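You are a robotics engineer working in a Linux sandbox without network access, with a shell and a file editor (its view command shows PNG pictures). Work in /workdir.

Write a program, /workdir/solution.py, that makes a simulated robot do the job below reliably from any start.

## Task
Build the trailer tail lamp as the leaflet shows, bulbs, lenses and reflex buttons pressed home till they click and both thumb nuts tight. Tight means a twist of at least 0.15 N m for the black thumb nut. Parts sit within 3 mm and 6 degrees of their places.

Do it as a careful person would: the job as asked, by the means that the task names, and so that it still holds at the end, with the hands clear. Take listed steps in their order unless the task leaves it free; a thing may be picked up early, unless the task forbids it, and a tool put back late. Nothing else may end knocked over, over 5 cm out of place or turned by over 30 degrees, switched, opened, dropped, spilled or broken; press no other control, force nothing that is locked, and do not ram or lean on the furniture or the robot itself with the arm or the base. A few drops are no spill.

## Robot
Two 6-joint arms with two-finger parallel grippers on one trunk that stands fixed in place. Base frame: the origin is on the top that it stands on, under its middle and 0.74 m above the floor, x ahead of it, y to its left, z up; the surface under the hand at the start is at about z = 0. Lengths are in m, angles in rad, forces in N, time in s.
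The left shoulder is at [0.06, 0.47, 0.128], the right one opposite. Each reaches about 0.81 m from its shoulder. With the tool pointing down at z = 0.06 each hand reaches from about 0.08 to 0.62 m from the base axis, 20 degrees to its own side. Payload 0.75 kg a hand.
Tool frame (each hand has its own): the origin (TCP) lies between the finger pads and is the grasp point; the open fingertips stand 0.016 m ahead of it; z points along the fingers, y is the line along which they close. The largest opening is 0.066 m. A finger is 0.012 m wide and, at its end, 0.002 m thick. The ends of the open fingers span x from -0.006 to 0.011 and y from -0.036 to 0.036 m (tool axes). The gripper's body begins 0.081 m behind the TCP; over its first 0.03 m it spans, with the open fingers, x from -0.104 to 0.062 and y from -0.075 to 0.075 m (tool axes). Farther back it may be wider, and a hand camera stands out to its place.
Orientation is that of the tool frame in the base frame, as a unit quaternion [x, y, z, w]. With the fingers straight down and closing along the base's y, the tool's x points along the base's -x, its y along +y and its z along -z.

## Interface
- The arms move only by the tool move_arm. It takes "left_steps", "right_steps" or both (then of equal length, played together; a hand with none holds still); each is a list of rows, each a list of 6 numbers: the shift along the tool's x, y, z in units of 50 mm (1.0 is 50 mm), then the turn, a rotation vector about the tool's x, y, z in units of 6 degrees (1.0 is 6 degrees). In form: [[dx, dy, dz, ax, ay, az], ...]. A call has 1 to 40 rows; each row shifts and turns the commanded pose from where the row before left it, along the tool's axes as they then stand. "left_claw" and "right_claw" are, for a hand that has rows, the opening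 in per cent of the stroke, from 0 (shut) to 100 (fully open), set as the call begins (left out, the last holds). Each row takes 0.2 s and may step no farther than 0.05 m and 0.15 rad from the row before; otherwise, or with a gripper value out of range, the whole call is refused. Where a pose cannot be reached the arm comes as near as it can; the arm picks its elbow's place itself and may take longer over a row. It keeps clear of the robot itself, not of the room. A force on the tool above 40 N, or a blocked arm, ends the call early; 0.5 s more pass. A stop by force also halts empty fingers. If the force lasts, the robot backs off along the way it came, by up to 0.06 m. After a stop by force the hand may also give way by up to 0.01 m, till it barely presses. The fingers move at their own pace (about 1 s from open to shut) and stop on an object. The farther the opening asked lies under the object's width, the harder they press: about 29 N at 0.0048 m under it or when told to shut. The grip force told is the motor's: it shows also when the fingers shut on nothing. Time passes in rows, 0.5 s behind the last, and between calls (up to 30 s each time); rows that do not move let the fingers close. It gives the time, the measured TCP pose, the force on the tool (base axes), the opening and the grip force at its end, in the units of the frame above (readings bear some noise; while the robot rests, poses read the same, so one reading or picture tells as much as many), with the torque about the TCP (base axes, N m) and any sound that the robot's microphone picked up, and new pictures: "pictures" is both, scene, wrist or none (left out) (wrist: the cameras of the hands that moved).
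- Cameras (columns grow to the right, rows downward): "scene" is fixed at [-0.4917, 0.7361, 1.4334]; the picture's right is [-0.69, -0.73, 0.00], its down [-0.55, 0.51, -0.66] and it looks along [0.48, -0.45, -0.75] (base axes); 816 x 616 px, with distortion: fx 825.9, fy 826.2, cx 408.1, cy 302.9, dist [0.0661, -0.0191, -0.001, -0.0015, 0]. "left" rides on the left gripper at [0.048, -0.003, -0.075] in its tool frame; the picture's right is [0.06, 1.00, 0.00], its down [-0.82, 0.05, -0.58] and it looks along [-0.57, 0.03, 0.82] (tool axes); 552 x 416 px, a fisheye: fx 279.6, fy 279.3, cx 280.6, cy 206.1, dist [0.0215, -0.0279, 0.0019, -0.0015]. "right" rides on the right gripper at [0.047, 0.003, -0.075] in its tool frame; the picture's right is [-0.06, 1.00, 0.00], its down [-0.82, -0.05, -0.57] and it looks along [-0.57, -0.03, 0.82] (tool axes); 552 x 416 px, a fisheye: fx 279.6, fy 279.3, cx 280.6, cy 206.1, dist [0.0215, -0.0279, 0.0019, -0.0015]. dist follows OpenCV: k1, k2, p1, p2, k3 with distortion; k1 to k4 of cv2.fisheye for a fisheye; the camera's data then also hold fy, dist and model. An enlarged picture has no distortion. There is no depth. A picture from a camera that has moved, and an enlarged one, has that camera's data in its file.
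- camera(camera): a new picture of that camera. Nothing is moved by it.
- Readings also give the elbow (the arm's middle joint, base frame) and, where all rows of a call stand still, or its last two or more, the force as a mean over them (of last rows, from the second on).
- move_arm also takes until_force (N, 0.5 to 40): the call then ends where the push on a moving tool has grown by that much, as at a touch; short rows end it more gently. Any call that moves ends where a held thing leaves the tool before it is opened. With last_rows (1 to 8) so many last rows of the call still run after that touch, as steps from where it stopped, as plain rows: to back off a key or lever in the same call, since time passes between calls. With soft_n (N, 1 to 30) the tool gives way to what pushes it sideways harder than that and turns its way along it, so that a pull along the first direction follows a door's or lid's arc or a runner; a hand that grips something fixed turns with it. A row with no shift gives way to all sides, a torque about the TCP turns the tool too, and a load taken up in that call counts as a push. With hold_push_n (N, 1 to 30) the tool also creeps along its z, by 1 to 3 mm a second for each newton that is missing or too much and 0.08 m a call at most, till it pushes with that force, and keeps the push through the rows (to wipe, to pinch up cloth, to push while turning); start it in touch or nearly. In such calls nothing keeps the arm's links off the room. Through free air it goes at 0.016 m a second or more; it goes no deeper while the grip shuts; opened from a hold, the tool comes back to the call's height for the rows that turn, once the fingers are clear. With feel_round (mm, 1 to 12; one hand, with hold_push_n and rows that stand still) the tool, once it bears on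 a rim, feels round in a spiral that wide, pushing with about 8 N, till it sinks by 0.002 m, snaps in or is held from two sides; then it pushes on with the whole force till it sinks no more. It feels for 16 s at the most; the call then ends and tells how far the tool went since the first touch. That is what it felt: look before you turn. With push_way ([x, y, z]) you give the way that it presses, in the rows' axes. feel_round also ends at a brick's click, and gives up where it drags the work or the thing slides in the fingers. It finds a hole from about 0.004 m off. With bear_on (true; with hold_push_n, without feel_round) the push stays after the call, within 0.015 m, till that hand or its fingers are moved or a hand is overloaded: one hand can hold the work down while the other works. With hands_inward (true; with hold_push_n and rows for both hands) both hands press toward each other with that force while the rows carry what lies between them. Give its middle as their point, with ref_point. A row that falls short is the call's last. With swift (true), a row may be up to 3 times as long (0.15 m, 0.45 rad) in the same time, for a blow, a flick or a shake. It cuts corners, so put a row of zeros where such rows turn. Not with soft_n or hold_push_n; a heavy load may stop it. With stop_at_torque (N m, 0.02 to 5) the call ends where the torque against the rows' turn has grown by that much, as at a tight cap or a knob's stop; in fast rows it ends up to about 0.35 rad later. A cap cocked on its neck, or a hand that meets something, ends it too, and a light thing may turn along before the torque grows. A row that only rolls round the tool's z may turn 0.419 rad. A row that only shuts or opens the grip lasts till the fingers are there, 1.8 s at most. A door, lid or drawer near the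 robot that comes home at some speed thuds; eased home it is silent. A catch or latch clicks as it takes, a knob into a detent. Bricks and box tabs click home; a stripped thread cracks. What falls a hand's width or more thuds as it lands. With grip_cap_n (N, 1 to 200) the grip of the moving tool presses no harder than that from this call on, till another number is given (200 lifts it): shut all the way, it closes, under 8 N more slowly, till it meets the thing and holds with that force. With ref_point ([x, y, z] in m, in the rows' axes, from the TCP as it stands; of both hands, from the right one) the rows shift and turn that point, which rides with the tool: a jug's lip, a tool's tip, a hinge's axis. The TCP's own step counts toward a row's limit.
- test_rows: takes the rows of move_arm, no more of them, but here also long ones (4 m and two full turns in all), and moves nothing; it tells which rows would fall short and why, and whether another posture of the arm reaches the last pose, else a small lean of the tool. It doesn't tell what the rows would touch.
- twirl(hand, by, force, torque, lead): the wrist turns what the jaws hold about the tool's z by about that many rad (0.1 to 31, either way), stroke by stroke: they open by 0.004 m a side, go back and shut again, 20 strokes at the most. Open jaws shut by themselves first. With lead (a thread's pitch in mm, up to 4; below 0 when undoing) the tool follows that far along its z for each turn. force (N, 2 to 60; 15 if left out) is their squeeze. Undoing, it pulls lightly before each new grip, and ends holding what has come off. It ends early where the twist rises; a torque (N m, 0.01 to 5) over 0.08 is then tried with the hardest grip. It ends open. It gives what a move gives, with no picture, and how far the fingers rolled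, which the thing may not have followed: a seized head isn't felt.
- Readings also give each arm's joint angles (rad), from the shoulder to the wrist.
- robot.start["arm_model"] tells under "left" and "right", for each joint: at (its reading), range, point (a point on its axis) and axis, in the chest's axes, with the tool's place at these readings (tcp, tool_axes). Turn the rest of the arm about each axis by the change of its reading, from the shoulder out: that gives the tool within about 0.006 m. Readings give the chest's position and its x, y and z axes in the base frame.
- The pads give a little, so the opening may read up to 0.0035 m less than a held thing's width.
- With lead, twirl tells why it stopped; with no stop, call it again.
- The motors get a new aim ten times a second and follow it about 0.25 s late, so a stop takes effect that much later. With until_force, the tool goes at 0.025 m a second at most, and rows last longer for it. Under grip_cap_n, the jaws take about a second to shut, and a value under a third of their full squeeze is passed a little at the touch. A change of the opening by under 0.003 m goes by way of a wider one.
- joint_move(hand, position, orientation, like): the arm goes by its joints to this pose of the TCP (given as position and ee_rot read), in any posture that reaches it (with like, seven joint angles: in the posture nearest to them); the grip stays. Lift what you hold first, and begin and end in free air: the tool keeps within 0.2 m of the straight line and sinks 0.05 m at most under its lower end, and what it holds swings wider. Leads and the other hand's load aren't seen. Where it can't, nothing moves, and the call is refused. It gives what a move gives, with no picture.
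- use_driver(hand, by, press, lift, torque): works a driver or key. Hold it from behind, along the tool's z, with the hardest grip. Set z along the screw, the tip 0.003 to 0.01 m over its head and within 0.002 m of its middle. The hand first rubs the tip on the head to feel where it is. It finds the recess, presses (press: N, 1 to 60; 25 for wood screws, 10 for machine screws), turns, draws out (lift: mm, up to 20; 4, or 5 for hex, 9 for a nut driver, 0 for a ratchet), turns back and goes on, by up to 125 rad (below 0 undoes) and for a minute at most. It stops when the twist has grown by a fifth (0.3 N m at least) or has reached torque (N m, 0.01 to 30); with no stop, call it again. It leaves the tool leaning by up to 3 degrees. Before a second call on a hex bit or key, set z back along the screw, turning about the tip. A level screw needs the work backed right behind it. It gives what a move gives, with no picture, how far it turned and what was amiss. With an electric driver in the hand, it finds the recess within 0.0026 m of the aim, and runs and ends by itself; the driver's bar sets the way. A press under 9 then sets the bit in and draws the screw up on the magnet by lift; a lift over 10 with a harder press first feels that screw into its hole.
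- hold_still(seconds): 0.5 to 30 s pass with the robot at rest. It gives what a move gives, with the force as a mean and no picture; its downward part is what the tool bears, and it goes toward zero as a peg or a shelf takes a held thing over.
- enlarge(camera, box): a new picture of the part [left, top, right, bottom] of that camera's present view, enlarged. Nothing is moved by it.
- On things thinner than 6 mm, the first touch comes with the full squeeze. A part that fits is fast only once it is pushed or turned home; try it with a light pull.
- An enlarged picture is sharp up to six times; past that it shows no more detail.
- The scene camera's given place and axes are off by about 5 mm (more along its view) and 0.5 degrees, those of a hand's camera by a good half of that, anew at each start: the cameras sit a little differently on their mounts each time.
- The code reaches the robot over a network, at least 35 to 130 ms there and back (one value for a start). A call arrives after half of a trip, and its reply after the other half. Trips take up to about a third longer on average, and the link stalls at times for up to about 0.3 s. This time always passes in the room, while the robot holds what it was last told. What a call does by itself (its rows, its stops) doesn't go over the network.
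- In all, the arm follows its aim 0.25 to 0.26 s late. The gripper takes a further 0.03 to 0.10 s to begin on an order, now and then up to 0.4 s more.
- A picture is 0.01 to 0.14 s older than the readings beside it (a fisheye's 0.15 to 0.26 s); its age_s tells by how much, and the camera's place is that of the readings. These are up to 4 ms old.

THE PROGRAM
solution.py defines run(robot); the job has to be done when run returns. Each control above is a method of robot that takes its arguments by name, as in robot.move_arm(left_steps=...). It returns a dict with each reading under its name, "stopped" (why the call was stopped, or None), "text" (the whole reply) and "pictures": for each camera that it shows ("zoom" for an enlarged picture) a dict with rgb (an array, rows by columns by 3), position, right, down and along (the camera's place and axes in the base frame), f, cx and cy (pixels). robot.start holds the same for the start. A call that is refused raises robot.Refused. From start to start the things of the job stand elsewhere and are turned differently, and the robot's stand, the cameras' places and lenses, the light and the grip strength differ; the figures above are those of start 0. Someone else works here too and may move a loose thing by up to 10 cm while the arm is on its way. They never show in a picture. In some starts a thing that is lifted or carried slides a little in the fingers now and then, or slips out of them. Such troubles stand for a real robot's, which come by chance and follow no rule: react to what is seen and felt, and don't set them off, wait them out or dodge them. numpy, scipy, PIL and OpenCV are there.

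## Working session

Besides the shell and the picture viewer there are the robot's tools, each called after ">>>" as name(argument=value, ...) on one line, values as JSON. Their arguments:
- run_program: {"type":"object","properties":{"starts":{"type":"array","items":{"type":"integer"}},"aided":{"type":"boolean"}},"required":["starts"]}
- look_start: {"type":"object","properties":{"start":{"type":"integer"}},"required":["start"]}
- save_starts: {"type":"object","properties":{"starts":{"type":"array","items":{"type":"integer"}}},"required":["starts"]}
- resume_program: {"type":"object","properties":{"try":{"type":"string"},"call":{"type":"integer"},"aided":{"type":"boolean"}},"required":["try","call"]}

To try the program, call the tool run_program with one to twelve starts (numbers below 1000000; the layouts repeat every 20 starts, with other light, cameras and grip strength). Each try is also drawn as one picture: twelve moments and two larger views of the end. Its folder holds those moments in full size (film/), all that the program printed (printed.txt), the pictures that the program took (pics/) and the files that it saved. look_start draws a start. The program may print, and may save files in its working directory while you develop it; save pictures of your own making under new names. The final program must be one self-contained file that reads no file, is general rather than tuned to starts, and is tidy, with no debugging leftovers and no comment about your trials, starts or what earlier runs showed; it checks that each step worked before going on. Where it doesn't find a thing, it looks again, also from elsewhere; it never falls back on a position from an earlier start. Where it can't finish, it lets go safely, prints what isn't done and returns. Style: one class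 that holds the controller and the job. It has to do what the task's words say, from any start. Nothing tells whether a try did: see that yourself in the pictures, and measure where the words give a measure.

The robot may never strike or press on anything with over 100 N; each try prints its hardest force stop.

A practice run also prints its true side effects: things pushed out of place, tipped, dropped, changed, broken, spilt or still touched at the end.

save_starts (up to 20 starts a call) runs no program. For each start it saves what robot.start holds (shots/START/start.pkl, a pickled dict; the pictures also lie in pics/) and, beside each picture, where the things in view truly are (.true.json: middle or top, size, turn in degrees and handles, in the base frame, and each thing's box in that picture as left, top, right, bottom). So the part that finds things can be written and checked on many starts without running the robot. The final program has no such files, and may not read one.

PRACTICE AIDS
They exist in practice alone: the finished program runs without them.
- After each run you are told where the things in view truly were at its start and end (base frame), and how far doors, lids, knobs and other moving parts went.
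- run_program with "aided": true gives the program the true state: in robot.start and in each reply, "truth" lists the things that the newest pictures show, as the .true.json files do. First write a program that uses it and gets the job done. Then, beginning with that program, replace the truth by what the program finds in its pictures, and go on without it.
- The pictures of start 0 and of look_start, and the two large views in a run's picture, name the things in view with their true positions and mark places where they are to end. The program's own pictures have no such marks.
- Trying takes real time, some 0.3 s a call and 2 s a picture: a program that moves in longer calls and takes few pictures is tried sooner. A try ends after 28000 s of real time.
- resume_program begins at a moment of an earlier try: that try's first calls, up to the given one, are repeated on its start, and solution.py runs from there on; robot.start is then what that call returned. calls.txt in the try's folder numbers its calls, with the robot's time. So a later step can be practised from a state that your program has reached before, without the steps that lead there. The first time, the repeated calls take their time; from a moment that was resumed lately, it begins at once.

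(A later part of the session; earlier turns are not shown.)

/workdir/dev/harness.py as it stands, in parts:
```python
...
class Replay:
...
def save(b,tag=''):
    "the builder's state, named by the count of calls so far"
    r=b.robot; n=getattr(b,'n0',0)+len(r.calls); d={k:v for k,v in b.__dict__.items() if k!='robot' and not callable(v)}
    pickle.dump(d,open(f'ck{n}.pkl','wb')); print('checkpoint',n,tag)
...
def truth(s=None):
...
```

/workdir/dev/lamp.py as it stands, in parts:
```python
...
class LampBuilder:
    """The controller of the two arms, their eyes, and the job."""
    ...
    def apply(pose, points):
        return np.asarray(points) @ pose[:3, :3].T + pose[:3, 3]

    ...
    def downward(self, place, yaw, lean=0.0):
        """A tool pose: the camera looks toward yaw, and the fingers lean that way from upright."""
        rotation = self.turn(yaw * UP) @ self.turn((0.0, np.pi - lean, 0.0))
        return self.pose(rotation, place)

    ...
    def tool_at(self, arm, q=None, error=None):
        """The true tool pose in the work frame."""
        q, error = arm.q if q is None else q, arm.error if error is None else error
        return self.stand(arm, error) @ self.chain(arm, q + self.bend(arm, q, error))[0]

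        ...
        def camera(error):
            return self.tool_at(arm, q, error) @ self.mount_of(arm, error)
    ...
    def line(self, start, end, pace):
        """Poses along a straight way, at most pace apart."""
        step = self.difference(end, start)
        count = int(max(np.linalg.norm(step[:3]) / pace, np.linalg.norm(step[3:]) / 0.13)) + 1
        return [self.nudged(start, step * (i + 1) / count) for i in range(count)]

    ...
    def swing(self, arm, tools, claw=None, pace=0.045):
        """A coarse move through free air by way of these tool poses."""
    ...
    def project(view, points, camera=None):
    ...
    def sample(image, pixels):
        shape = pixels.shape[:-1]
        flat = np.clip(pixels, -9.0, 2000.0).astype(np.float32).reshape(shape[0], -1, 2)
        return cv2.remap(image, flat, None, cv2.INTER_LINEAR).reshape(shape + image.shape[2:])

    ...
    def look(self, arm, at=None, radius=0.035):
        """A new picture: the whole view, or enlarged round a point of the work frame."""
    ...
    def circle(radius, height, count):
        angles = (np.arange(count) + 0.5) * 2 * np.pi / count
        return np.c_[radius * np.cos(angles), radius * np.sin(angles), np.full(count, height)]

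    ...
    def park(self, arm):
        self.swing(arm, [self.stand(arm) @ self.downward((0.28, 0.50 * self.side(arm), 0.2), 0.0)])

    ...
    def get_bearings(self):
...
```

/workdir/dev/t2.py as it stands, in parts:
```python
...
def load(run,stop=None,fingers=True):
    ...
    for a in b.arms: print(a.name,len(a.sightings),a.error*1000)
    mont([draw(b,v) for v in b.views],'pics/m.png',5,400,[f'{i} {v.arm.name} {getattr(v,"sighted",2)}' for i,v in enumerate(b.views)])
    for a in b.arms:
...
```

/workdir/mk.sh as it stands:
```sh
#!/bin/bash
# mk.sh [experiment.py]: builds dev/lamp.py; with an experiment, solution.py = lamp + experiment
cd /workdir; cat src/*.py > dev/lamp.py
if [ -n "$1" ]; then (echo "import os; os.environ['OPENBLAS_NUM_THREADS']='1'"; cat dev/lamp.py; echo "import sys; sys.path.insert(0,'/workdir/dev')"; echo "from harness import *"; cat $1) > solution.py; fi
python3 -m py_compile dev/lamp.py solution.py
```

```bash
cd /workdir; python3 - <<'E'
import sys; sys.path.insert(0,'dev')
from harness import *
for s in range(20):
    T=truth(s); H=[t for t in T if 'housing' in t['name']][0]
    print('L',s,H['centre'][:2],H.get('turn'),' '.join('%s%s(%d,%d,%d%s)'%(t['name'][0],t['name'].split()[-1][:3],*(t['c']*1000),(' t%d'%t['tilt'] if t['tilt']>3 else '')) for t in T if t['name'].split()[-1] in ('bowl','bulb','lens','nut','button')))
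print(truth(5))
E
```

```text
L 0 [0.4, -0.085] None sbow(-19,393,19) sbow(121,18,19) sbow(153,327,15 t19) obul(122,207,28) alen(249,-260,22) rbul(-160,238,28) rlen(-29,-329,31) wbul(-126,281,28) flen(-14,-232,31) bnut(137,-52,17) rbut(-135,168,19) bnut(133,-222,17) rbut(-96,359,19)
L 1 [0.4, -0.085] None sbow(147,357,17 t28) sbow(-97,212,19) sbow(-109,320,19) obul(186,285,19) alen(-79,-343,31) rbul(-5,303,28) rlen(-19,-246,31) wbul(158,135,16 t52) flen(-103,-256,31) bnut(150,-265,9 t16) rbut(-200,180,10 t29) bnut(-130,-180,17) rbut(-18,421,10)
L 2 [0.35, -0.035] None sbow(-127,183,19) sbow(31,391,19) sbow(104,-62,19) obul(166,394,9 t90) alen(1,-371,31) rbul(-26,213,28) rlen(8,-239,31) wbul(202,261,19) flen(109,36,31) bnut(-107,-181,17) rbut(66,211,19) bnut(67,-172,17) rbut(-18,312,19 t29)
L 3 [0.35, 0.015] None sbow(-168,266,19) sbow(30,257,19) sbow(-78,381,19) obul(97,177,28) alen(-107,-201,31) rbul(139,411,19) rlen(17,-372,31) wbul(46,184,28) flen(91,-197,31) bnut(127,-132,17) rbut(135,315,19) bnut(-38,-177,17) rbut(-199,178,10 t29)
L 4 [0.35, -0.035] None sbow(139,367,19) sbow(-144,309,19) sbow(109,70,19) obul(-178,155,28) alen(0,-343,31) rbul(106,172,28) rlen(268,-317,22) wbul(83,332,28) flen(40,-251,31) bnut(-132,-175,17) rbut(-77,370,19) bnut(127,-113,17) rbut(15,293,19 t29)
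L 5 [0.3, 0.015] None sbow(45,281,19) sbow(-149,257,19) sbow(130,181,19) obul(-22,238,28) alen(-109,-229,31) rbul(-155,197,28) rlen(-35,-245,31) wbul(65,394,28) flen(-65,-334,31) bnut(-201,-93,9 t12) rbut(-44,356,19) bnut(127,-117,17) rbut(123,409,10 t9)
L 6 [0.3, 0.015] None sbow(-159,211,19) sbow(137,367,19) sbow(-5,413,15 t19) obul(88,389,28) alen(-63,-316,31) rbul(36,243,28) rlen(29,-368,31) wbul(-66,283,28) flen(115,-144,31) bnut(-97,-182,17) rbut(131,299,19) bnut(222,-258,8) rbut(-97,341,19)
L 7 [0.4, -0.085] None sbow(-64,339,19) sbow(-134,210,19) sbow(150,273,16 t22) obul(62,335,28) alen(82,-373,31) rbul(12,392,28) rlen(-44,-350,31) wbul(10,170,28) flen(-138,-190,31) bnut(106,-252,17) rbut(-148,284,19) bnut(-198,-35,12 t61) rbut(168,350,10)
L 8 [0.35, -0.035] None sbow(-73,374,19) sbow(113,164,19) sbow(43,191,19) obul(25,399,28) alen(-146,-198,31) rbul(-21,470,19) rlen(82,-323,31) wbul(-92,228,28) flen(-65,-441,22) bnut(154,-268,8) rbut(-38,193,19) bnut(94,-92,17) rbut(25,323,19 t29)
L 9 [0.35, 0.015] None sbow(-34,339,19) sbow(-136,256,19) sbow(67,336,19) obul(157,-87,16 t55) alen(-60,-353,31) rbul(-131,367,28) rlen(47,-409,29 t17) wbul(-49,188,28) flen(113,111,31) bnut(47,-331,17) rbut(-50,417,10) bnut(112,-161,17) rbut(160,348,10)
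L 10 [0.4, -0.085] None sbow(-139,346,19) sbow(149,369,16 t23) sbow(-151,198,19) obul(-50,262,28) alen(-25,-352,31) rbul(-6,165,28) rlen(88,-415,27 t14) wbul(-83,378,28) flen(15,-191,31) bnut(152,-261,9 t12) rbut(129,203,19) bnut(111,-55,17) rbut(22,382,19)
L 11 [0.4, -0.085] None sbow(146,303,17 t30) sbow(-156,351,19) sbow(-159,286,19) obul(-114,173,28) alen(57,-433,22) rbul(22,383,28) rlen(-150,-190,31) wbul(-187,21,28) flen(120,47,31) bnut(-93,-294,17) rbut(-21,412,10 t7) bnut(-42,-181,17) rbut(28,252,19 t29)
L 12 [0.4, -0.085] None sbow(26,410,16 t22) sbow(-166,341,19) sbow(-197,61,17 t28) obul(136,353,28) alen(-94,-294,31) rbul(-62,180,28) rlen(206,-448,22) wbul(151,275,19) flen(59,-207,31) bnut(3,-299,17) rbut(-129,208,19) bnut(-84,-180,17) rbut(18,248,19)
L 13 [0.3, 0.015] None sbow(277,328,10) sbow(-46,304,19) sbow(-166,289,19) obul(-128,170,28) alen(115,19,31) rbul(-110,332,28) rlen(154,-315,28 t15) wbul(214,263,19) flen(-76,-340,31) bnut(118,-415,8) rbut(-64,410,10 t29) bnut(93,-143,17) rbut(104,124,19)
L 14 [0.4, -0.035] None sbow(-154,197,19) sbow(-110,265,19) sbow(-40,177,19) obul(168,287,10 t90) alen(-52,-307,31) rbul(63,456,19) rlen(13,-414,28 t15) wbul(-181,82,28) flen(102,-344,31) bnut(-119,-166,17) rbut(67,339,19) bnut(154,-242,12 t90) rbut(-131,370,19)
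L 15 [0.35, -0.035] None sbow(137,344,19) sbow(125,129,19) sbow(-127,256,19) obul(39,276,28) alen(8,-259,31) rbul(-167,316,28) rlen(122,-468,22) wbul(63,413,19) flen(-109,-263,31) bnut(-8,-344,17) rbut(-21,391,19) bnut(135,-321,17) rbut(-208,107,10)
L 16 [0.3, 0.015] None sbow(-127,222,19) sbow(128,453,10) sbow(-39,314,19) obul(-18,380,28) alen(154,-378,28 t15) rbul(-33,256,28) rlen(113,-126,31) wbul(-160,314,28) flen(50,-270,31) bnut(-30,-369,17) rbut(46,260,19) bnut(138,-260,17) rbut(130,198,19)
L 17 [0.3, -0.035] None sbow(44,192,19) sbow(130,-39,19) sbow(163,430,10) obul(-59,387,28) alen(-7,-445,22) rbul(121,279,28) rlen(56,-310,31) wbul(9,373,28) flen(-92,-307,31) bnut(221,-257,8) rbut(-71,251,19 t29) bnut(248,-357,8) rbut(-183,226,19)
L 18 [0.4, -0.085] None sbow(29,440,10) sbow(123,19,19) sbow(238,250,10) obul(89,163,28) alen(-65,-437,22) rbul(82,384,28) rlen(145,-412,26 t11) wbul(-179,217,28) flen(-72,-248,31) bnut(61,-180,17) rbut(-100,215,19) bnut(129,-296,17) rbut(154,385,10 t29)
L 19 [0.35, -0.035] None sbow(150,254,16 t22) sbow(95,101,19) sbow(93,399,19) obul(-41,193,28) alen(-79,-277,31) rbul(-104,391,28) rlen(32,-415,27 t14) wbul(82,295,28) flen(105,-38,31) bnut(216,-338,8) rbut(-31,399,19) bnut(118,23,17) rbut(-204,21,10 t7)
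[{'name': 'silver reflector bowl', 'centre': [0.346, 0.296, 0.019], 'size': [0.036, 0.036, 0.02], 'yaw': -8.0, 'tilt': 0, 'foot_top_z': [0.009, 0.029], 'box': [286, 383, 304, 402], 'c': array([0.05, 0.28, 0.02])}, {'name': 'silver reflector bowl', 'centre': [0.151, 0.272, 0.019], 'size': [0.036, 0.036, 0.02], 'yaw': -150.0, 'tilt': 0, 'foot_top_z': [0.009, 0.029], 'box': [371, 415, 389, 436], 'c': array([-0.15,  0.26,  0.02])}, {'name': 'silver reflector bowl', 'centre': [0.43, 0.196, 0.019], 'size': [0.036, 0.036, 0.02], 'yaw': -5.0, 'tilt': 0, 'foot_top_z': [0.009, 0.029], 'box': [283, 336, 300, 354], 'c': array([0.13, 0.18, 0.02])}, {'name': 'lamp bezel', 'centre': [0.175, 0.015, 0.023], 'size': [0.266, 0.06, 0.004], 'yaw': -90.0, 'tilt': 0, 'foot_top_z': [0.021, 0.025], 'box': [400, 299, 468, 379], 'c': array([-0.12,  0.  ,  0.02])}, {'name': 'orange bulb', 'centre': [0.277, 0.253, 0.028], 'size': [0.019, 0.019, 0.037], 'yaw': -72.0, 'tilt': 0, 'foot_top_z': [0.009, 0.046], 'box': [329, 383, 338, 398], 'c': array([-0.02,  0.24,  0.03])}, {'name': 'amber lens', 'centre': [0.19, -0.215, 0.031], 'size': [0.054, 0.054, 0.043], 'yaw': -177.0, 'tilt': 0, 'foot_top_z': [0.009, 0.052], 'box': [468, 257, 490, 285], 'c': array([-0.11, -0.23,  0.03])}, {'name': 'red bulb', 'centre': [0.145, 0.212, 0.028], 'size': [0.019, 0.019, 0.037], 'yaw': -95.0, 'tilt': 0, 'foot_top_z': [0.009, 0.046], 'box': [394, 396, 403, 412], 'c': array([-0.15,  0.2 ,  0.03])}, {'name': 'red lens', 'centre': [0.264, -0.23, 0.031], 'size': [0.054, 0.054, 0.043], 'yaw': 76.0, 'tilt': 0, 'foot_top_z': [0.009, 0.052], 'box': [444, 243, 466, 270], 'c': array([-0.04, -0.24,  0.03])}, {'name': 'white bulb', 'centre': [0.365, 0.41, 0.028], 'size': [0.019, 0.019, 0.037], 'yaw': -23.0, 'tilt': 0, 'foot_top_z': [0.009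, 0.046], 'box': [246, 417, 257, 434], 'c': array([0.07, 0.39, 0.03])}, {'name': 'frosted white lens', 'centre': [0.234, -0.319, 0.031], 'size': [0.054, 0.054, 0.043], 'yaw': -175.0, 'tilt': 0, 'foot_top_z': [0.009, 0.052], 'box': [472, 226, 494, 252], 'c': array([-0.07, -0.33,  0.03])}, {'name': 'black thumb nut', 'centre': [0.098, -0.078, 0.009], 'size': [0.025, 0.025, 0.016], 'yaw': 38.0, 'tilt': 12, 'foot_top_z': [-0.002, 0.021], 'box': [480, 322, 492, 334], 'c': array([-0.2 , -0.09,  0.01])}, {'name': 'red reflex button', 'centre': [0.255, 0.371, 0.019], 'size': [0.034, 0.034, 0.019], 'yaw': -26.0, 'tilt': 0, 'foot_top_z': [0.009, 0.028], 'box': [299, 429, 317, 447], 'c': array([-0.04,  0.36,  0.02])}, {'name': 'black thumb nut', 'centre': [0.427, -0.102, 0.017], 'size': [0.025, 0.025, 0.016], 'yaw': -179.0, 'tilt': 0, 'foot_top_z': [0.009, 0.025], 'box': [363, 260, 375, 269], 'c': array([ 0.13, -0.12,  0.02])}, {'name': 'red reflex button', 'centre': [0.423, 0.424, 0.01], 'size': [0.034, 0.034, 0.019], 'yaw': -79.0, 'tilt': 9, 'foot_top_z': [-0.003, 0.023], 'box': [216, 414, 235, 431], 'c': array([0.12, 0.41, 0.01])}, {'name': 'tail lamp housing', 'centre': [0.3, 0.015, 0.032], 'size': [0.28, 0.124, 0.046], 'yaw': -90.0, 'tilt': 0, 'foot_top_z': [0.009, 0.055], 'box': [364, 269, 442, 366], 'c': array([0.  , 0.  , 0.03])}, {'name': 'tail lamp job board', 'centre': [0.275, 0.015, 0.011], 'size': [0.8, 0.33, 0.021], 'yaw': -90.0, 'tilt': 0, 'foot_top_z': [0.0, 0.021], 'box': [225, 201, 539, 479], 'c': array([-0.02,  0.  ,  0.01])}]
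```

View /workdir/start0/pics/000_scene.png

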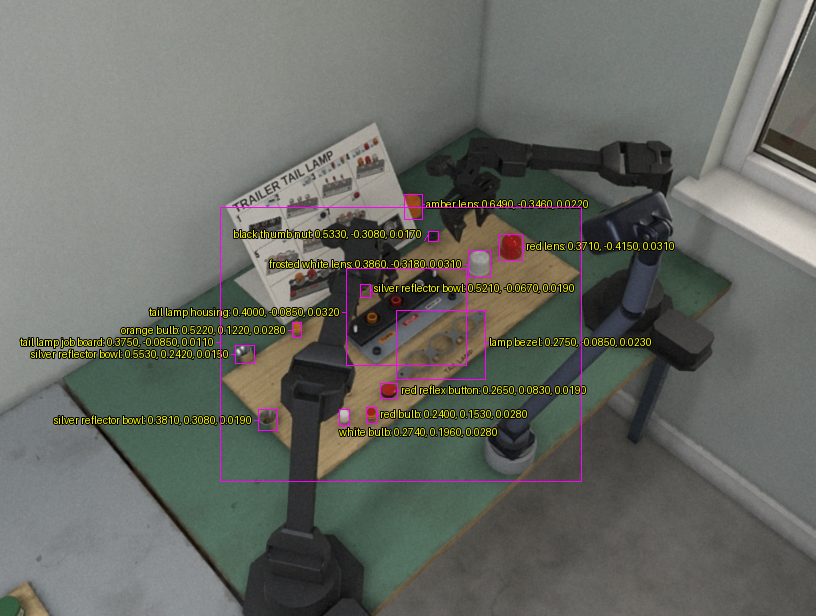

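```bash
cd /workdir; cat runs/018_start5/printed.txt | cut -c1-220 | head -70; python3 - <<'E'
import sys; sys.path.insert(0,'dev')
from harness import *; from lamp import *
R=Replay('runs/023_start21'); b=LampBuilder(R)
for a in b.arms: print(a.limits.T, a.zero, a.points, a.axes, a.home)
E
ls -la --time-style=full-iso runs/023_start21 | head -20; ls -la --time-style=full-iso runs/023_start34 | head; tail -3 runs/023_start21/calls.txt
```

```text
63 at [ 0.17 -0.15  1.66] F [ 2.1 -1.7  4. ] op 0.052 0.1 None None
64 shut [ 0.48 -0.05  0.28] F [ 2.4 -1.3  8.2] op 0.0352 19.6 None None
65 up [ 45.38 280.86 125.04] F [-0.3  0.6 -5.5] op 0.0352 20.0 None None
69 hover [-0.32 -0.32 18.92] F [ 1.3 -2.8  3.3] op 0.0352 19.9 None None
72 in [-0.17 -1.14  0.78] F [ 3.7 -7.7  9.3] op 0.0352 19.5 None None
73 open [-0.03 -1.05  0.47] F [ 0.4 -0.9  1.6] op 0.0472 0.1 None None
82 at [ 0.64 -1.24  1.29] F [-0.2 -1.9  3.8] op 0.052 0.1 None None
83 shut [ 0.2  -0.94  0.8 ] F [ 0.  -0.3  6.3] op 0.0352 20.4 None None
84 up [-148.64  257.79  125.61] F [ 0.9  1.  -5.8] op 0.0352 19.8 None None
88 hover [ 0.19 -0.27 20.19] F [ 1.4 -2.2  4. ] op 0.0352 20.3 None None
91 in [-0.08 -0.35  0.49] F [ 2.3 -2.5 13.3] op 0.0352 20.1 None None
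92 open [ 0.13 -0.46  0.47] F [ 1.7 -2.2  0.9] op 0.0472 0.0 None None
101 at [0.5  0.81 1.39] F [ 2.7 -1.8  3.3] op 0.052 0.0 None None
102 shut [-0.56  0.52  0.26] F [-0.5  1.5  6.3] op 0.0352 20.0 None None
103 up [129.39 181.74 127.3 ] F [-0.6  0.2 -5.3] op 0.0352 20.0 None None
107 hover [ 0.81 -0.74 19.32] F [ 2.  -3.1  3.5] op 0.0352 19.8 None None
110 in [ 0.03 -0.26  0.81] F [-4.   7.6  6.5] op 0.0352 20.3 None None
111 open [ 0.16 -0.26 -3.87] F [ 0.1 -0.2  2.9] op 0.0472 0.2 None None
120 at [ 0.71 -0.86  1.56] F [ 0.3 -1.1  3.9] op 0.0352 0.0 None None
121 shut [ 0.94 -0.92  0.81] F [-1.1 -0.7  9. ] op 0.0176 20.4 None None
122 up [-155.34  197.81  135.55] F [ 0.8  0.3 -4.7] op 0.0176 20.0 None None
127 hover [ 0.03  0.38 16.12] F [ 2.9 -3.1  3.5] op 0.0176 19.8 None None
129 feel [ 0.   -0.72 -0.45] F [-0.6  3.8 -1.6] op 0.0176 19.8 stopped in row 3 (left hand): it sank and bears again, or is held from two sides; the commanded pose is now the measured one snap
   >> ["left joints allow a turn about the tool's z of: [4.014, -1.92]", 'the left tool went since the first touch: [-0.0004, 0.0001, -0.0008]', 'heard: snap', 'stopped in row 3 (left hand): it sank and bears again, or i
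131 open [ 0.   -0.72 -0.35] F [-1.8  2.2 -0.8] op 0.0296 0.0 None None
143 at [ 0.83 -0.48  1.03] F [ 1.2 -0.1  3.9] op 0.0348 0.0 None None
144 shut [ 0.45 -0.28  0.51] F [ 1.7 -0.2  5.9] op 0.0176 20.0 None None
145 up [-23.67 238.91 135.39] F [ 0.3  0.1 -5.6] op 0.0176 20.5 None None
150 hover [-0.08  0.45 14.64] F [ 0.7 -3.1  2.2] op 0.0176 20.4 None None
152 feel [ 9.93 -0.32  8.09] F [ 0.3 -2.4 13.2] op 0.0176 20.1 None None
   >> ["left joints allow a turn about the tool's z of: [4.014, -2.094]", 'the left tool went since the first touch: [0.0092, 0.0003, -0.0043]']
154 open [ 9.91 -0.29  8.27] F [ 1.2 -0.5  1.4] op 0.0296 0.0 None None
166 at [1.27 0.09 1.33] F [ 1.9 -0.1  5.1] op 0.0348 0.0 None None
167 shut [1.18 0.09 0.92] F [ 0.9 -1.1  5.6] op 0.0176 20.8 None None
168 up [ 62.51 394.87 135.79] F [-1.  -0.5 -6.1] op 0.0176 19.7 None None
173 hover [-0.24  0.79 15.11] F [ 2.8 -6.   2.7] op 0.0176 20.1 None None
175 feel [ 0.19 -0.02 -0.87] F [-2.6  6.3 -2.6] op 0.0176 19.6 stopped in row 3 (left hand): it sank and bears again, or is held from two sides; the commanded pose is now the measured one snap
   >> ["left joints allow a turn about the tool's z of: [3.316, -2.793]", 'the left tool went since the first touch: [0.0, 0.0001, -0.011]', 'heard: snap', 'stopped in row 3 (left hand): it sank and bears again, or is he
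177 open [ 0.27  0.   -0.77] F [-1.7  6.6 -2.1] op 0.0296 0.0 None None
checkpoint 182 
190 at [-0.2  -0.9   1.05] F [1.1 0.6 3.4] op 0.066 0.0 None None
191 shut [-0.4  -0.82  0.05] F [-1.8 -4.   5.7] op 0.0468 19.6 None None
192 up [ -35.12 -246.43  131.26] F [ 1.5  0.3 -4.2] op 0.0468 19.5 None None
199 hover [-0.15 -0.99  8.56] F [ -6.  -11.2  -0.5] op 0.0468 20.4 None None
201 feel [ 0.13  0.33 -0.11] F [2.6 6.7 5.5] op 0.0468 20.0 stopped in row 3 (right hand): it sank and bears again, or is held from two sides; the commanded pose is now the measured one snap
   >> ["right joints allow a turn about the tool's z of: [1.92, -4.014]", 'the right tool went since the first touch: [-0.0009, -0.0004, -0.0017]', 'heard: snap', 'stopped in row 3 (right hand): it sank and bears again, 
203 open [ 0.22  0.04 -1.22] F [3.4 6.7 1.8] op 0.0588 0.2 None None
215 at [0.26 0.13 1.87] F [ 1.  -0.6  4.4] op 0.0656 0.0 None None
216 shut [-0.1   0.47  1.32] F [-0.1 -0.3 10.7] op 0.0468 20.2 None None
217 up [ -65.9  -333.78  131.93] F [ 1.8  1.  -5.9] op 0.0468 19.8 None None
224 hover [0.24 0.12 9.5 ] F [1.2 1.1 2.9] op 0.0468 19.7 None None
226 feel [-0.09  0.58  0.65] F [0.2 2.5 3.2] op 0.0468 20.0 stopped in row 3 (right hand): it sank and bears again, or is held from two sides; the commanded pose is now the measured one snap
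   >> ["right joints allow a turn about the tool's z of: [1.92, -4.014]", 'the right tool went since the first touch: [-0.0004, -0.0004, -0.0008]', 'heard: snap', 'stopped in row 3 (right hand): it sank and bears again, 
228 open [-0.68  0.14  0.87] F [-3.5 -5.7 -1.1] op 0.0588 0.1 None None
240 at [-1.15  0.85  1.29] F [-0.3  0.5  3.8] op 0.0656 0.1 None None
241 shut [0.29 0.42 0.74] F [ 0.  -1.3  6.2] op 0.0472 20.0 None None
242 up [-110.89 -229.59  132.42] F [ 1.9  0.6 -5.6] op 0.0472 20.0 None None
249 hover [ 0.59 -0.2   9.62] F [2.  1.1 3. ] op 0.0472 20.0 None None
251 feel [ 0.02 -0.    1.14] F [-3.2 -7.3 -1.7] op 0.0472 19.6 stopped in row 3 (right hand): it sank and bears again, or is held from two sides; the commanded pose is now the measured one snap
   >> ["right joints allow a turn about the tool's z of: [2.269, -3.665]", 'the right tool went since the first touch: [0.0, -0.0005, -0.0009]', 'heard: snap', 'stopped in row 3 (right hand): it sank and bears again, or 
253 open [0.02 0.   1.33] F [-1.1 -3.   0. ] op 0.0592 0.1 None None
checkpoint 257 
[[-3.05 -1.82  0.03 -3.05 -1.83 -3.05]
 [ 3.05  1.22  3.11  3.05  2.2   3.05]] [0.9  0.27 1.21 0.   1.67 0.9 ] [[0.06 0.47 0.08]
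 [0.06 0.47 0.13]
 [0.15 0.36 0.4 ]
 [0.27 0.21 0.42]
 [0.33 0.13 0.43]
 [0.33 0.13 0.32]] [[ 0.    0.   -1.  ]
 [ 0.78  0.62  0.  ]
 [ 0.78  0.62  0.  ]
 [-0.62  0.78 -0.08]
 [ 0.78  0.62 -0.  ]
 [ 0.01 -0.01  1.  ]] [[-1.    0.   -0.01  0.33]
 [ 0.    1.    0.01  0.13]
 [ 0.01  0.01 -1.    0.23]
 [ 0.    0.    0.    1.  ]]
[[-3.05 -1.82  0.03 -3.05 -1.83 -3.05]
 [ 3.05  1.22  3.11  3.05  2.2   3.05]] [0.7  0.08 1.47 0.   1.6  0.7 ] [[ 0.06 -0.47  0.08]
 [ 0.06 -0.47  0.13]
 [ 0.12 -0.42  0.42]
 [ 0.28 -0.29  0.43]
 [ 0.35 -0.22  0.43]
 [ 0.35 -0.22  0.32]] [[ 0.    0.    1.  ]
 [-0.64  0.77  0.  ]
 [-0.64  0.77  0.  ]
 [ 0.77  0.64  0.02]
 [-0.64  0.77  0.  ]
 [-0.01 -0.01 -1.  ]] [[-1.   -0.   -0.01  0.35]
 [-0.    1.   -0.01 -0.22]
 [ 0.01 -0.01 -1.    0.23]
 [ 0.    0.    0.    1.  ]]
total 53496
drwxr-xr-x  4 agent agent     4096 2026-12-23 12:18:50.581089024 +0000 .
drwxr-xr-x 39 agent agent     4096 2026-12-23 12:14:33.281076723 +0000 ..
-rw-r--r--  1 agent agent 31909489 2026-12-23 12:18:50.617089026 +0000 cache.pkl
-rw-r--r--  1 agent agent 21440563 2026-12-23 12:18:15.357087340 +0000 calls.pkl
-rw-r--r--  1 agent agent     2030 1970-01-01 00:00:00.000000000 +0000 calls.txt
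drwxr-xr-x  2 agent agent     4096 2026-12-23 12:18:26.865087890 +0000 film
-rw-r--r--  1 agent agent  1362905 1970-01-01 00:00:00.000000000 +0000 film.png
-rw-r--r--  1 agent agent     2901 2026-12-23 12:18:15.360490335 +0000 log.pkl
drwxr-xr-x  2 agent agent     4096 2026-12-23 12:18:13.557781089 +0000 pics
-rw-r--r--  1 agent agent        0 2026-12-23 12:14:32.789212098 +0000 printed.txt
-rw-r--r--  1 agent agent    33992 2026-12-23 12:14:32.202668854 +0000 solution.py
total 52240
drwxr-xr-x  4 agent agent     4096 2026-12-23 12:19:21.825090517 +0000 .
drwxr-xr-x 39 agent agent     4096 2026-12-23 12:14:33.281076723 +0000 ..
-rw-r--r--  1 agent agent 31361394 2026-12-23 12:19:21.837090518 +0000 cache.pkl
-rw-r--r--  1 agent agent 20891498 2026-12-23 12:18:13.541087253 +0000 calls.pkl
-rw-r--r--  1 agent agent     2027 1970-01-01 00:00:00.000000000 +0000 calls.txt
drwxr-xr-x  2 agent agent     4096 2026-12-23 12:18:25.357087818 +0000 film
-rw-r--r--  1 agent agent  1168823 1970-01-01 00:00:00.000000000 +0000 film.png
-rw-r--r--  1 agent agent     2924 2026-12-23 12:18:13.544788699 +0000 log.pkl
drwxr-xr-x  2 agent agent     4096 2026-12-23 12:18:11.315697968 +0000 pics
107 159.2 s move_arm
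108 159.3 s enlarge
109 161.8 s move_arm
```

```bash
cd /workdir; cat > exp/e10.py <<'E'
def run(robot):
    b=LampBuilder(Rec(robot)); b.n0=0; b.get_bearings(); L,R=b.arms
    for yaw in (0.0,-0.8,-1.57):
        b.swing(L,[b.downward((-0.02,0.10,0.16),yaw)],60)
        b.swing(R,[b.downward((-0.02,-0.16,0.22),1.57,1.0)],100)
        b.look(R); b.look(R,b.apply(b.tool_at(L),(0,0,-0.08)),0.13); print(b.tool_at(L),b.tool_at(R))
        pickle.dump((b.tool_at(L),b.tool_at(R)),open('t%d.pkl'%len(b.robot.calls),'wb'))
    b.park(R); b.park(L); save(b)
E
./mk.sh exp/e10.py
```

```text
(no output)
```

>>> run_program(starts=[5])

```text
start 5: the program crashed; ended at 93 s after 69 calls; force stops 0; side effects: none; picture: runs/024_start5/film.png
truly, at the start (base frame, m): silver reflector bowl middle [0.346, 0.296, 0.019], turned -8.0 degrees; silver reflector bowl middle [0.151, 0.272, 0.019], turned -150.0 degrees; silver reflector bowl middle [0.43, 0.196, 0.019], turned -5.0 degrees; lamp bezel middle [0.175, 0.015, 0.023], turned -90.0 degrees; orange bulb middle [0.277, 0.253, 0.028], turned -72.0 degrees; amber lens middle [0.19, -0.215, 0.031], turned -177.0 degrees; red bulb middle [0.145, 0.212, 0.028], turned -95.0 degrees; red lens middle [0.264, -0.23, 0.031], turned 76.0 degrees; white bulb middle [0.365, 0.41, 0.028], turned -23.0 degrees; frosted white lens middle [0.234, -0.319, 0.031], turned -175.0 degrees; black thumb nut middle [0.098, -0.078, 0.009], turned 38.0 degrees; red reflex button middle [0.255, 0.371, 0.019], turned -26.0 degrees; black thumb nut middle [0.427, -0.102, 0.017], turned -179.0 degrees; red reflex button middle [0.423, 0.424, 0.01], turned -79.0 degrees; tail lamp housing middle [0.3, 0.015, 0.032], turned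 -90.0 degrees; tail lamp job board middle [0.275, 0.015, 0.011], turned -90.0 degrees
truly, at the end (base frame, m): silver reflector bowl middle [0.346, 0.296, 0.019], turned -8.0 degrees; silver reflector bowl middle [0.43, 0.196, 0.019], turned -5.0 degrees; lamp bezel middle [0.175, 0.015, 0.023], turned -90.0 degrees; orange bulb middle [0.277, 0.253, 0.028], turned -72.0 degrees; amber lens middle [0.19, -0.215, 0.031], turned -177.0 degrees; red lens middle [0.264, -0.23, 0.031], turned 76.0 degrees; white bulb middle [0.365, 0.41, 0.028], turned -23.0 degrees; frosted white lens middle [0.234, -0.319, 0.031], turned -175.0 degrees; black thumb nut middle [0.098, -0.078, 0.009], turned 38.0 degrees; red reflex button middle [0.255, 0.371, 0.019], turned -26.0 degrees; black thumb nut middle [0.427, -0.102, 0.017], turned -179.0 degrees; red reflex button middle [0.423, 0.424, 0.01], turned -79.0 degrees
[[-1.    0.   -0.01 -0.02]
 [ 0.    1.    0.01  0.1 ]
 [ 0.01  0.01 -1.    0.16]
 [ 0.    0.    0.    1.  ]] [[ 0.   -1.    0.   -0.02]
 [-0.55  0.    0.84 -0.16]
 [-0.84 -0.   -0.55  0.22]
 [ 0.    0.    0.    1.  ]]
[[-0.7   0.72 -0.01 -0.02]
 [ 0.72  0.7   0.01  0.1 ]
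 [ 0.01  0.   -1.    0.15]
 [ 0.    0.    0.    1.  ]] [[-0.   -1.   -0.   -0.02]
 [-0.55  0.    0.84 -0.16]
 [-0.84  0.   -0.55  0.22]
 [ 0.    0.    0.    1.  ]]
[[-0.01  1.   -0.01 -0.02]
 [ 1.    0.01  0.02  0.1 ]
 [ 0.02 -0.01 -1.    0.15]
 [ 0.    0.    0.    1.  ]] [[-0.   -1.   -0.   -0.02]
 [-0.55  0.    0.84 -0.16]
 [-0.84  0.   -0.55  0.22]
 [ 0.    0.    0.    1.  ]]
Traceback (most recent call last):
  File "solution.py", line 1080, in run
    b.park(R); b.park(L); save(b)
                          ~~~~^^^
  File "/workdir/dev/harness.py", line 39, in save
    pickle.dump(d,open(f'ck{n}.pkl','wb')); print('checkpoint',n,tag)
    ~~~~~~~~~~~^^^^^^^^^^^^^^^^^^^^^^^^^^^
_pickle.PicklingError: Can't pickle <class '<run_path>.LampBuilder'>: import of module '<run_path>' failed
```

```bash
cd /workdir; cat > dev/g1.py <<'E'
from t2 import *
import glob
run='runs/024_start5'; b=load(run); ims=[]
for f,v in zip(sorted(glob.glob(run+'/t*.pkl')),b.zooms[-3:]):
    TL,TR=pickle.load(open(f,'rb'))
    # draw as seen on the tool's plane that faces the camera
    eye=(v.camera[:3,3]-TL[:3,3])@TL[:3,:3]; side=abs(eye[1])>abs(eye[0])
    u=np.arange(-130,130,0.4)/1000; z=np.arange(-200,30,0.4)/1000
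    P=np.stack(np.broadcast_arrays(u*side,u*(not side),z[:,None]),-1)
    im=b.sample(v.image,b.project(v,b.apply(TL,P))); im=np.clip(255*(im/255)**0.55,0,255).astype(np.uint8).copy()
    for k in range(-120,130,20): cv2.line(im,(int((k+130)/0.4),0),(int((k+130)/0.4),8),(255,255,0)); cv2.putText(im,str(k),(int((k+130)/0.4)-12,22),0,0.35,(255,255,0))
    for k in range(-180,30,20):
        cv2.putText(im,str(k),(0,int((k+200)/0.4)+4),0,0.35,(255,255,0))
        for j in range(-120,130,20): cv2.circle(im,(int((j+130)/0.4),int((k+200)/0.4)),1,(0,255,255),-1)
    ims.append(im); print(eye)
cv2.imwrite('pics/m.png',np.hstack(ims)[:,:,::-1])
E
python3 dev/g1.py
```

```text
[ 0.   -0.35 -0.07]
[-0.25 -0.25 -0.07]
[-0.35 -0.   -0.07]
```

View /workdir/pics/m.png

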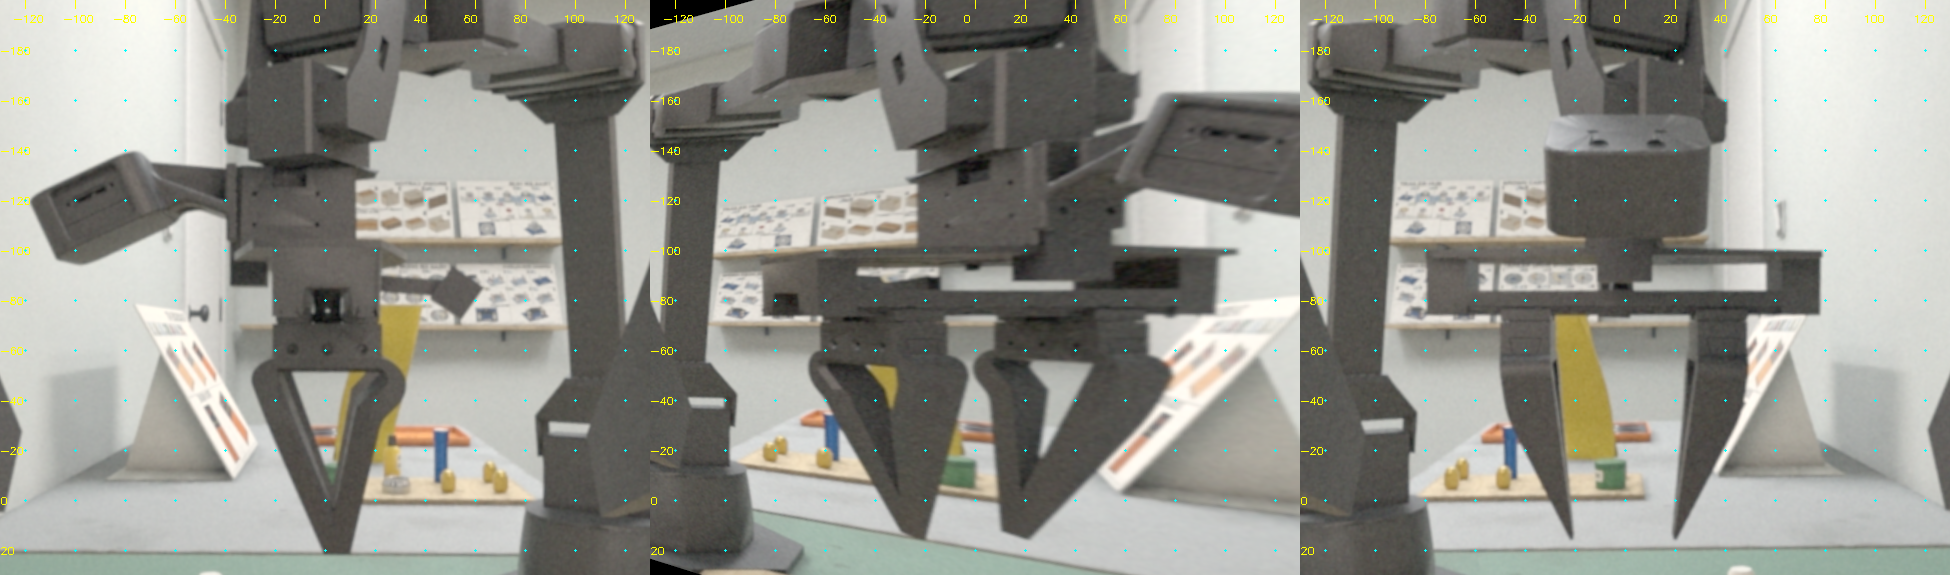

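```bash
cd /workdir; for r in 019 020 021; do echo == $r; sed -n '/^from harness/,$p' runs/${r}_start5/solution.py | cut -c1-260; cut -c1-200 runs/${r}_start5/printed.txt | head -60; done; cut -c1-200 runs/022_start5/printed.txt
```

```text
== 019
from harness import *
exec(open('/workdir/exp/common.py').read())
def run(robot):
    b=restore(LampBuilder,robot,'018_start5',257); b.n0=253; L,R=b.arms; H=np.array([0.3,0.015])
    b.read(robot.start); R.aim=b.chain(R,R.q)[0]
    T=b.tool_at(R); b.glide(R,b.shifted(T,0.02*UP)); b.glide(R,b.shifted(T,0.045*UP)); rep(b,R,'up'); b.glide(R,b.shifted(T,(-0.02,-0.03,0.08)),0.02); rep(b,R,'up'); b.sync(R)
    yaw,lean=np.pi/2,0.15
    T=b.downward((-0.125,0,0.0195+0.016),yaw,lean); b.swing(R,[b.shifted(T,0.10*UP)],100); b.look(R); down(b,R,T,(0.05,)); b.look(R); b.look(R,np.array([-0.125,0,0.025]),0.05)
    down(b,R,T,(0.025,0.012,0)); rep(b,R,'at',T); b.play(R,[R.aim]*5,0); rep(b,R,'shut',T); G=b.tool_at(R); b.look(R)
    g=np.linalg.inv(G)@b.pose(place=(-0.125,0,0.021)); g[1,3]=0
    b.glide(R,b.shifted(T,0.08*UP),0.015); b.look(R)
    T=over(b,g,(0.024,0,0.0372),yaw,lean); b.glide(R,b.shifted(T,0.06*UP),0.02); down(b,R,T,(0.05,0.043)); rep(b,R,'hover',T); b.look(R); inhand(b,R,0.06)
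    for z in (0.03,0.02,0.01,0.0,-0.004): down(b,R,T,(z,)); rep(b,R,'in',T)
    b.look(R); b.play(R,[R.aim]*4,100); down(b,R,T,(0.03,0.06)); rep(b,R,'out',T); b.look(R)
    g=pick(b,R,np.array([0.127,-0.117]),0.009,0.009,0.026,np.pi/2,0,name='nut',H=H); g[1,3]=0
    T=over(b,g,(*STUDS[1],0.055),np.pi/2); b.swing(R,[b.shifted(T,0.06*UP)]); down(b,R,T,(0.03,0.015,0.006)); rep(b,R,'hover',T); inhand(b,R); b.look(R); save(b)
    for z in (0.0,-0.004,-0.008): down(b,R,T,(z,)); rep(b,R,'in',T)
    inhand(b,R); save(b)
    b.read(b.robot.twirl(hand='right',by=3.0,force=15,torque=0.2,lead=1.0)); rep(b,R,'twirl',T); extra(b); print(R.q); inhand(b,R)
255 up [ 25.08  72.92 130.29] F [ -6.9 -15.5  -2.7] op 0.0592 0.0 None None
256 up [  3.66  42.93 164.16] F [ 5.9 15.   2.5] op 0.0592 0.1 None None
265 at [ 0.38 -0.57 -0.19] F [0.6 0.5 2.6] op 0.066 0.1 None None
266 shut [ 0.49  0.01 -0.42] F [-1.  -1.7  4.2] op 0.0588 20.4 None None
272 hover [-0.86 -0.78 41.5 ] F [ 0.6 -1.6  2.3] op 0.0588 19.6 None None
275 in [ 0.54 -0.64 28.47] F [-0.7  1.3  2.8] op 0.0588 19.2 None None
276 in [ 0.05 -0.39 18.53] F [2.5 1.6 2.6] op 0.0588 20.1 None None
277 in [0.25 0.08 9.02] F [1.7 1.5 2.4] op 0.0588 19.7 None None
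278 in [0.43 0.02 0.31] F [1.1 1.  7.1] op 0.0588 19.5 None None
279 in [ 0.5   0.41 -0.58] F [ 2.4  2.2 12.7] op 0.0588 19.8 None None
283 out [-0.64 -0.08 61.  ] F [ 0.7  1.1 -4.5] op 0.066 0.1 None None
292 at [-0.49 -0.98 -0.69] F [1.3 1.1 2.6] op 0.042 0.1 None None
293 shut [-0.11 -1.6  -0.92] F [-0.1  0.2  7.9] op 0.024 19.9 None None
294 up [ 127.85 -116.35  123.36] F [ 1.3  1.4 -3.3] op 0.024 19.8 None None
298 hover [ 0.49 -0.28  6.17] F [1.  0.6 3.4] op 0.024 20.0 None None
checkpoint 300 
301 in [ 0.16 -0.08  0.33] F [1.3 0.  3.4] op 0.024 20.5 None None
302 in [ 0.04 -0.52 -3.98] F [ 1.6 -0.7  3.5] op 0.024 19.9 None None
303 in [ 0.32 -0.99 -8.25] F [-6.7 -8.3  1. ] op 0.024 19.6 None None
checkpoint 304 
305 twirl [ 1.24 -1.04 -7.05] F [-1.6 -2.8 -0.7] op 0.024 14.0 it has come off its thread and is still held None
   >> ['fingers rolled: 2.129', 'strokes: 3', 'stopped: it has come off its thread and is still held']
[0.93 0.39 1.57 0.03 1.18 1.97]
== 020
from harness import *
exec(open('/workdir/exp/common.py').read())
def run(robot):
    b=restore(LampBuilder,robot,'019_start5',304); L,R=b.arms; H=np.array([0.3,0.015])
    T=b.shifted(b.tool_at(R),(0,0.0005,0.00825)); print(R.q)
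    for z in (-0.010,-0.012,-0.014,-0.016,-0.018): down(b,R,T,(z,)); rep(b,R,'in',T)
    inhand(b,R)
    for k in range(5):
        b.read(b.robot.twirl(hand='right',by=3.0,force=15,torque=0.2,lead=1.0)); rep(b,R,'twirl',T); extra(b); print(R.q,b.reply['right_torque']); inhand(b,R)
[ 0.94  0.38  1.58  0.03  1.16 -0.62]
305 in [ 0.26 -0.03 -8.54] F [ 0.4  0.7 12.5] op 0.024 20.0 None None
306 in [-0.01  0.3  -9.33] F [ 1.   0.3 13. ] op 0.024 20.1 None None
307 in [ -0.02   0.12 -10.16] F [-0.4  0.6 14.3] op 0.024 20.3 None None
308 in [  0.08   0.25 -10.67] F [ 0.   1.1 14.1] op 0.024 20.5 None None
309 in [  0.07   0.68 -11.62] F [-1.   0.6 14.4] op 0.024 20.2 None None
311 twirl [-3.77  4.92 -8.98] F [-1.4 -1.2 -1.4] op 0.024 13.9 it has come off its thread and is still held pop
   >> ['heard: pop', 'fingers rolled: 1.763', 'strokes: 3', 'stopped: it has come off its thread and is still held']
[0.95 0.38 1.59 0.04 1.14 1.79] [0.01, 0.01, 0.05]
313 twirl [ -6.34   5.2  -29.29] F [-2.3 -2.4  1. ] op 0.0264 13.1 it has come off its thread and is still held None
   >> ['fingers rolled: 0.873', 'strokes: 3', 'stopped: it has come off its thread and is still held']
[0.94 0.42 1.59 0.06 1.12 2.29] [0.18, -0.25, -0.03]
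315 twirl [ -7.83   4.46 -25.43] F [-1.1 -1.6 -0.3] op 0.066 0.0 the twist at the wrist rose to the torque asked for None
   >> ['fingers rolled: 0.803', 'strokes: 2', 'stopped: the twist at the wrist rose to the torque asked for']
[0.95 0.41 1.59 0.05 1.13 2.63] [0.12, -0.09, -0.01]
317 twirl [  1.54   3.32 -30.43] F [ 6.2 -1.1  2.4] op 0.044 14.4 the grip shut on nothing None
   >> ['fingers rolled: 0.0', 'strokes: 0', 'stopped: the grip shut on nothing']
[0.93 0.44 1.57 0.05 1.13 2.57] [-0.19, 0.03, -0.03]
319 twirl [  1.55   3.34 -30.46] F [7.6 1.7 4.2] op 0.044 19.6 the jaws are shut, and hold nothing None
   >> ['fingers rolled: 0.0', 'strokes: 0', 'stopped: the jaws are shut, and hold nothing']
[0.93 0.44 1.57 0.05 1.13 2.57] [-0.15, -0.02, 0.05]
== 021
from harness import *
exec(open('/workdir/exp/common.py').read())
def roll(b,arm,ang,n,wait,claw,dz=0,**kw):
    a=arm.aim; aims=[a]*wait+[b.shifted(a@b.pose(b.turn((0,0,ang*(i+1)/n))),dz*(i+1)/n*UP) for i in range(n)]
    q0=arm.q[5]; b.play(arm,aims,claw,**kw); return arm.q[5]-q0
def run(robot):
    b=restore(LampBuilder,robot,'019_start5',304); L,R=b.arms; H=np.array([0.3,0.015])
    T=b.shifted(b.tool_at(R),(0,0.0005,0.00825))
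    down(b,R,T,(-0.010,)); rep(b,R,'in',T)
    roll(b,R,0.6,4,0,0); rep(b,R,'first',T); print(b.reply['right_torque'])
    for k in range(30):
        roll(b,R,-1.2,4,2,47)
        d=roll(b,R,1.2,6,4,0,stop_at_torque=0.2); r=b.reply
        print(k,'%.2f'%d,b.difference(b.tool_at(R),T)[:3]*1000,np.array(r['right_wrist_force']),r['right_torque'],r['right_opening'],r['stopped'],r.get('heard'))
        if k%6==0: inhand(b,R)
        if r['stopped']: break
        if k%4==3 and k<20: R.aim=b.shifted(R.aim,-0.0003*UP)
    inhand(b,R); save(b)
305 in [ 0.17 -0.03 -8.73] F [ 0.1  0.  12.7] op 0.024 20.0 None None
306 first [-1.16  0.11 -8.65] F [-0.6  0.  10.2] op 0.024 19.6 None None
[-0.24, 0.16, 0.02]
0 1.18 [ -0.48   1.24 -10.86] [-0.7 -1.4  3.2] [0.0, -0.02, 0.04] 0.024 None None
1 1.18 [ -0.67   1.62 -11.07] [ 0.3 -1.6  1.4] [-0.05, -0.06, 0.0] 0.024 None None
2 1.18 [ -1.28   1.41 -12.27] [-1.9 -3.5  0.2] [0.2, -0.17, -0.01] 0.024 None None
3 1.18 [ -1.31   1.33 -12.55] [0.3 0.6 3.1] [-0.13, 0.19, 0.08] 0.024 None None
4 1.18 [ -1.23   1.1  -13.27] [1.6 2.4 3.7] [-0.08, 0.2, 0.07] 0.024 None None
5 1.18 [ -1.88   0.44 -13.82] [-4.  -3.8 -0.2] [0.18, -0.17, 0.03] 0.024 None None
6 1.18 [ -1.46   0.84 -14.16] [0.7 0.9 0.2] [-0.04, 0.09, 0.02] 0.024 None None
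7 1.19 [ -2.     0.61 -14.84] [-2.8 -3.8 -0.3] [0.22, -0.14, 0.04] 0.024 None None
8 1.19 [ -1.81   0.8  -15.03] [-2.9 -3.4 -0.1] [0.13, -0.09, 0.04] 0.0236 None None
9 1.19 [ -1.91   0.92 -15.22] [-2.7 -3.3  0.5] [0.15, -0.01, 0.05] 0.024 None None
10 1.18 [ -2.01   0.9  -15.19] [-3.2 -3.4 -0.3] [0.23, -0.09, 0.05] 0.024 None None
11 1.19 [ -1.68   0.55 -15.46] [-0.3 -0.1  0. ] [0.04, 0.08, 0.0] 0.024 None None
12 1.19 [ -1.92   0.45 -15.63] [0.3 0.8 1.6] [-0.07, 0.29, 0.03] 0.024 None None
13 1.18 [ -1.69   0.54 -15.83] [0.7 1.8 0. ] [0.0, 0.07, 0.03] 0.024 None None
14 1.19 [ -2.38   0.11 -16.1 ] [-3.1 -2.5  0.1] [0.14, 0.05, 0.04] 0.024 None None
15 1.19 [ -2.08   0.52 -16.24] [-0.5  0.   0.3] [-0.03, 0.07, 0.07] 0.0236 None None
16 1.18 [ -2.11   0.62 -16.34] [1.1 3.4 1.4] [-0.09, 0.22, 0.04] 0.024 None None
17 1.19 [ -2.55   0.05 -16.73] [-1.6 -4.1 -0.6] [0.26, -0.07, 0.01] 0.024 None None
18 1.19 [ -2.3    0.26 -16.72] [ 0.6  0.2 -0.3] [0.04, 0.14, 0.03] 0.024 None None
19 1.18 [ -2.68  -0.07 -16.82] [-1.4 -0.4  0. ] [0.01, 0.16, 0.05] 0.024 None None
20 1.19 [ -2.59   0.45 -16.81] [1.3 0.4 0.2] [0.0, 0.12, 0.03] 0.024 None None
21 1.18 [ -2.7   -0.28 -16.83] [-2.9 -2.5  0. ] [0.21, -0.01, 0.0] 0.024 None None
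22 1.18 [ -2.7    0.23 -17.01] [-2.  -1.9  0.1] [0.19, 0.01, 0.03] 0.0236 None None
23 1.19 [ -2.6    0.54 -17.02] [-3.1 -4.2  0.1] [0.23, 0.03, 0.03] 0.024 None None
24 1.18 [ -2.99  -0.16 -17.31] [-3.3 -3.  -0.1] [0.24, -0.13, 0.05] 0.024 None None
25 1.18 [ -2.8    0.22 -17.2 ] [-5.7 -5.4 -0.3] [0.15, -0.22, 0.02] 0.024 None None
26 1.18 [ -2.9    0.41 -17.11] [-3.3 -3.   0.1] [0.25, -0.09, 0.05] 0.024 None None
27 1.19 [ -2.71   0.23 -17.6 ] [-3.3 -3.3 -0.9] [0.22, -0.08, 0.05] 0.024 None None
28 1.19 [ -2.7    0.25 -17.51] [-2.6 -2.8 -0.1] [0.3, -0.09, 0.01] 0.024 None None
29 1.18 [ -2.81   0.31 -17.39] [-2.4 -2.6  0.6] [0.11, 0.07, 0.05] 0.024 None None
checkpoint 372 
0 5/0.00 4/0.04 1/0.01 -1/-0.03 -2/0.00 1/0.02 [-0.09 -0.29  0.07] None
1 8/0.00 13/0.06 15/0.11 23/0.16 21/0.17 22/0.17 [ 0.02 -0.26  0.05] None
2 20/0.16 28/0.24 29/0.28 39/0.38 28/0.24 34/0.36 [-2.78 -5.66  0.31] None
checkpoint 398 
```

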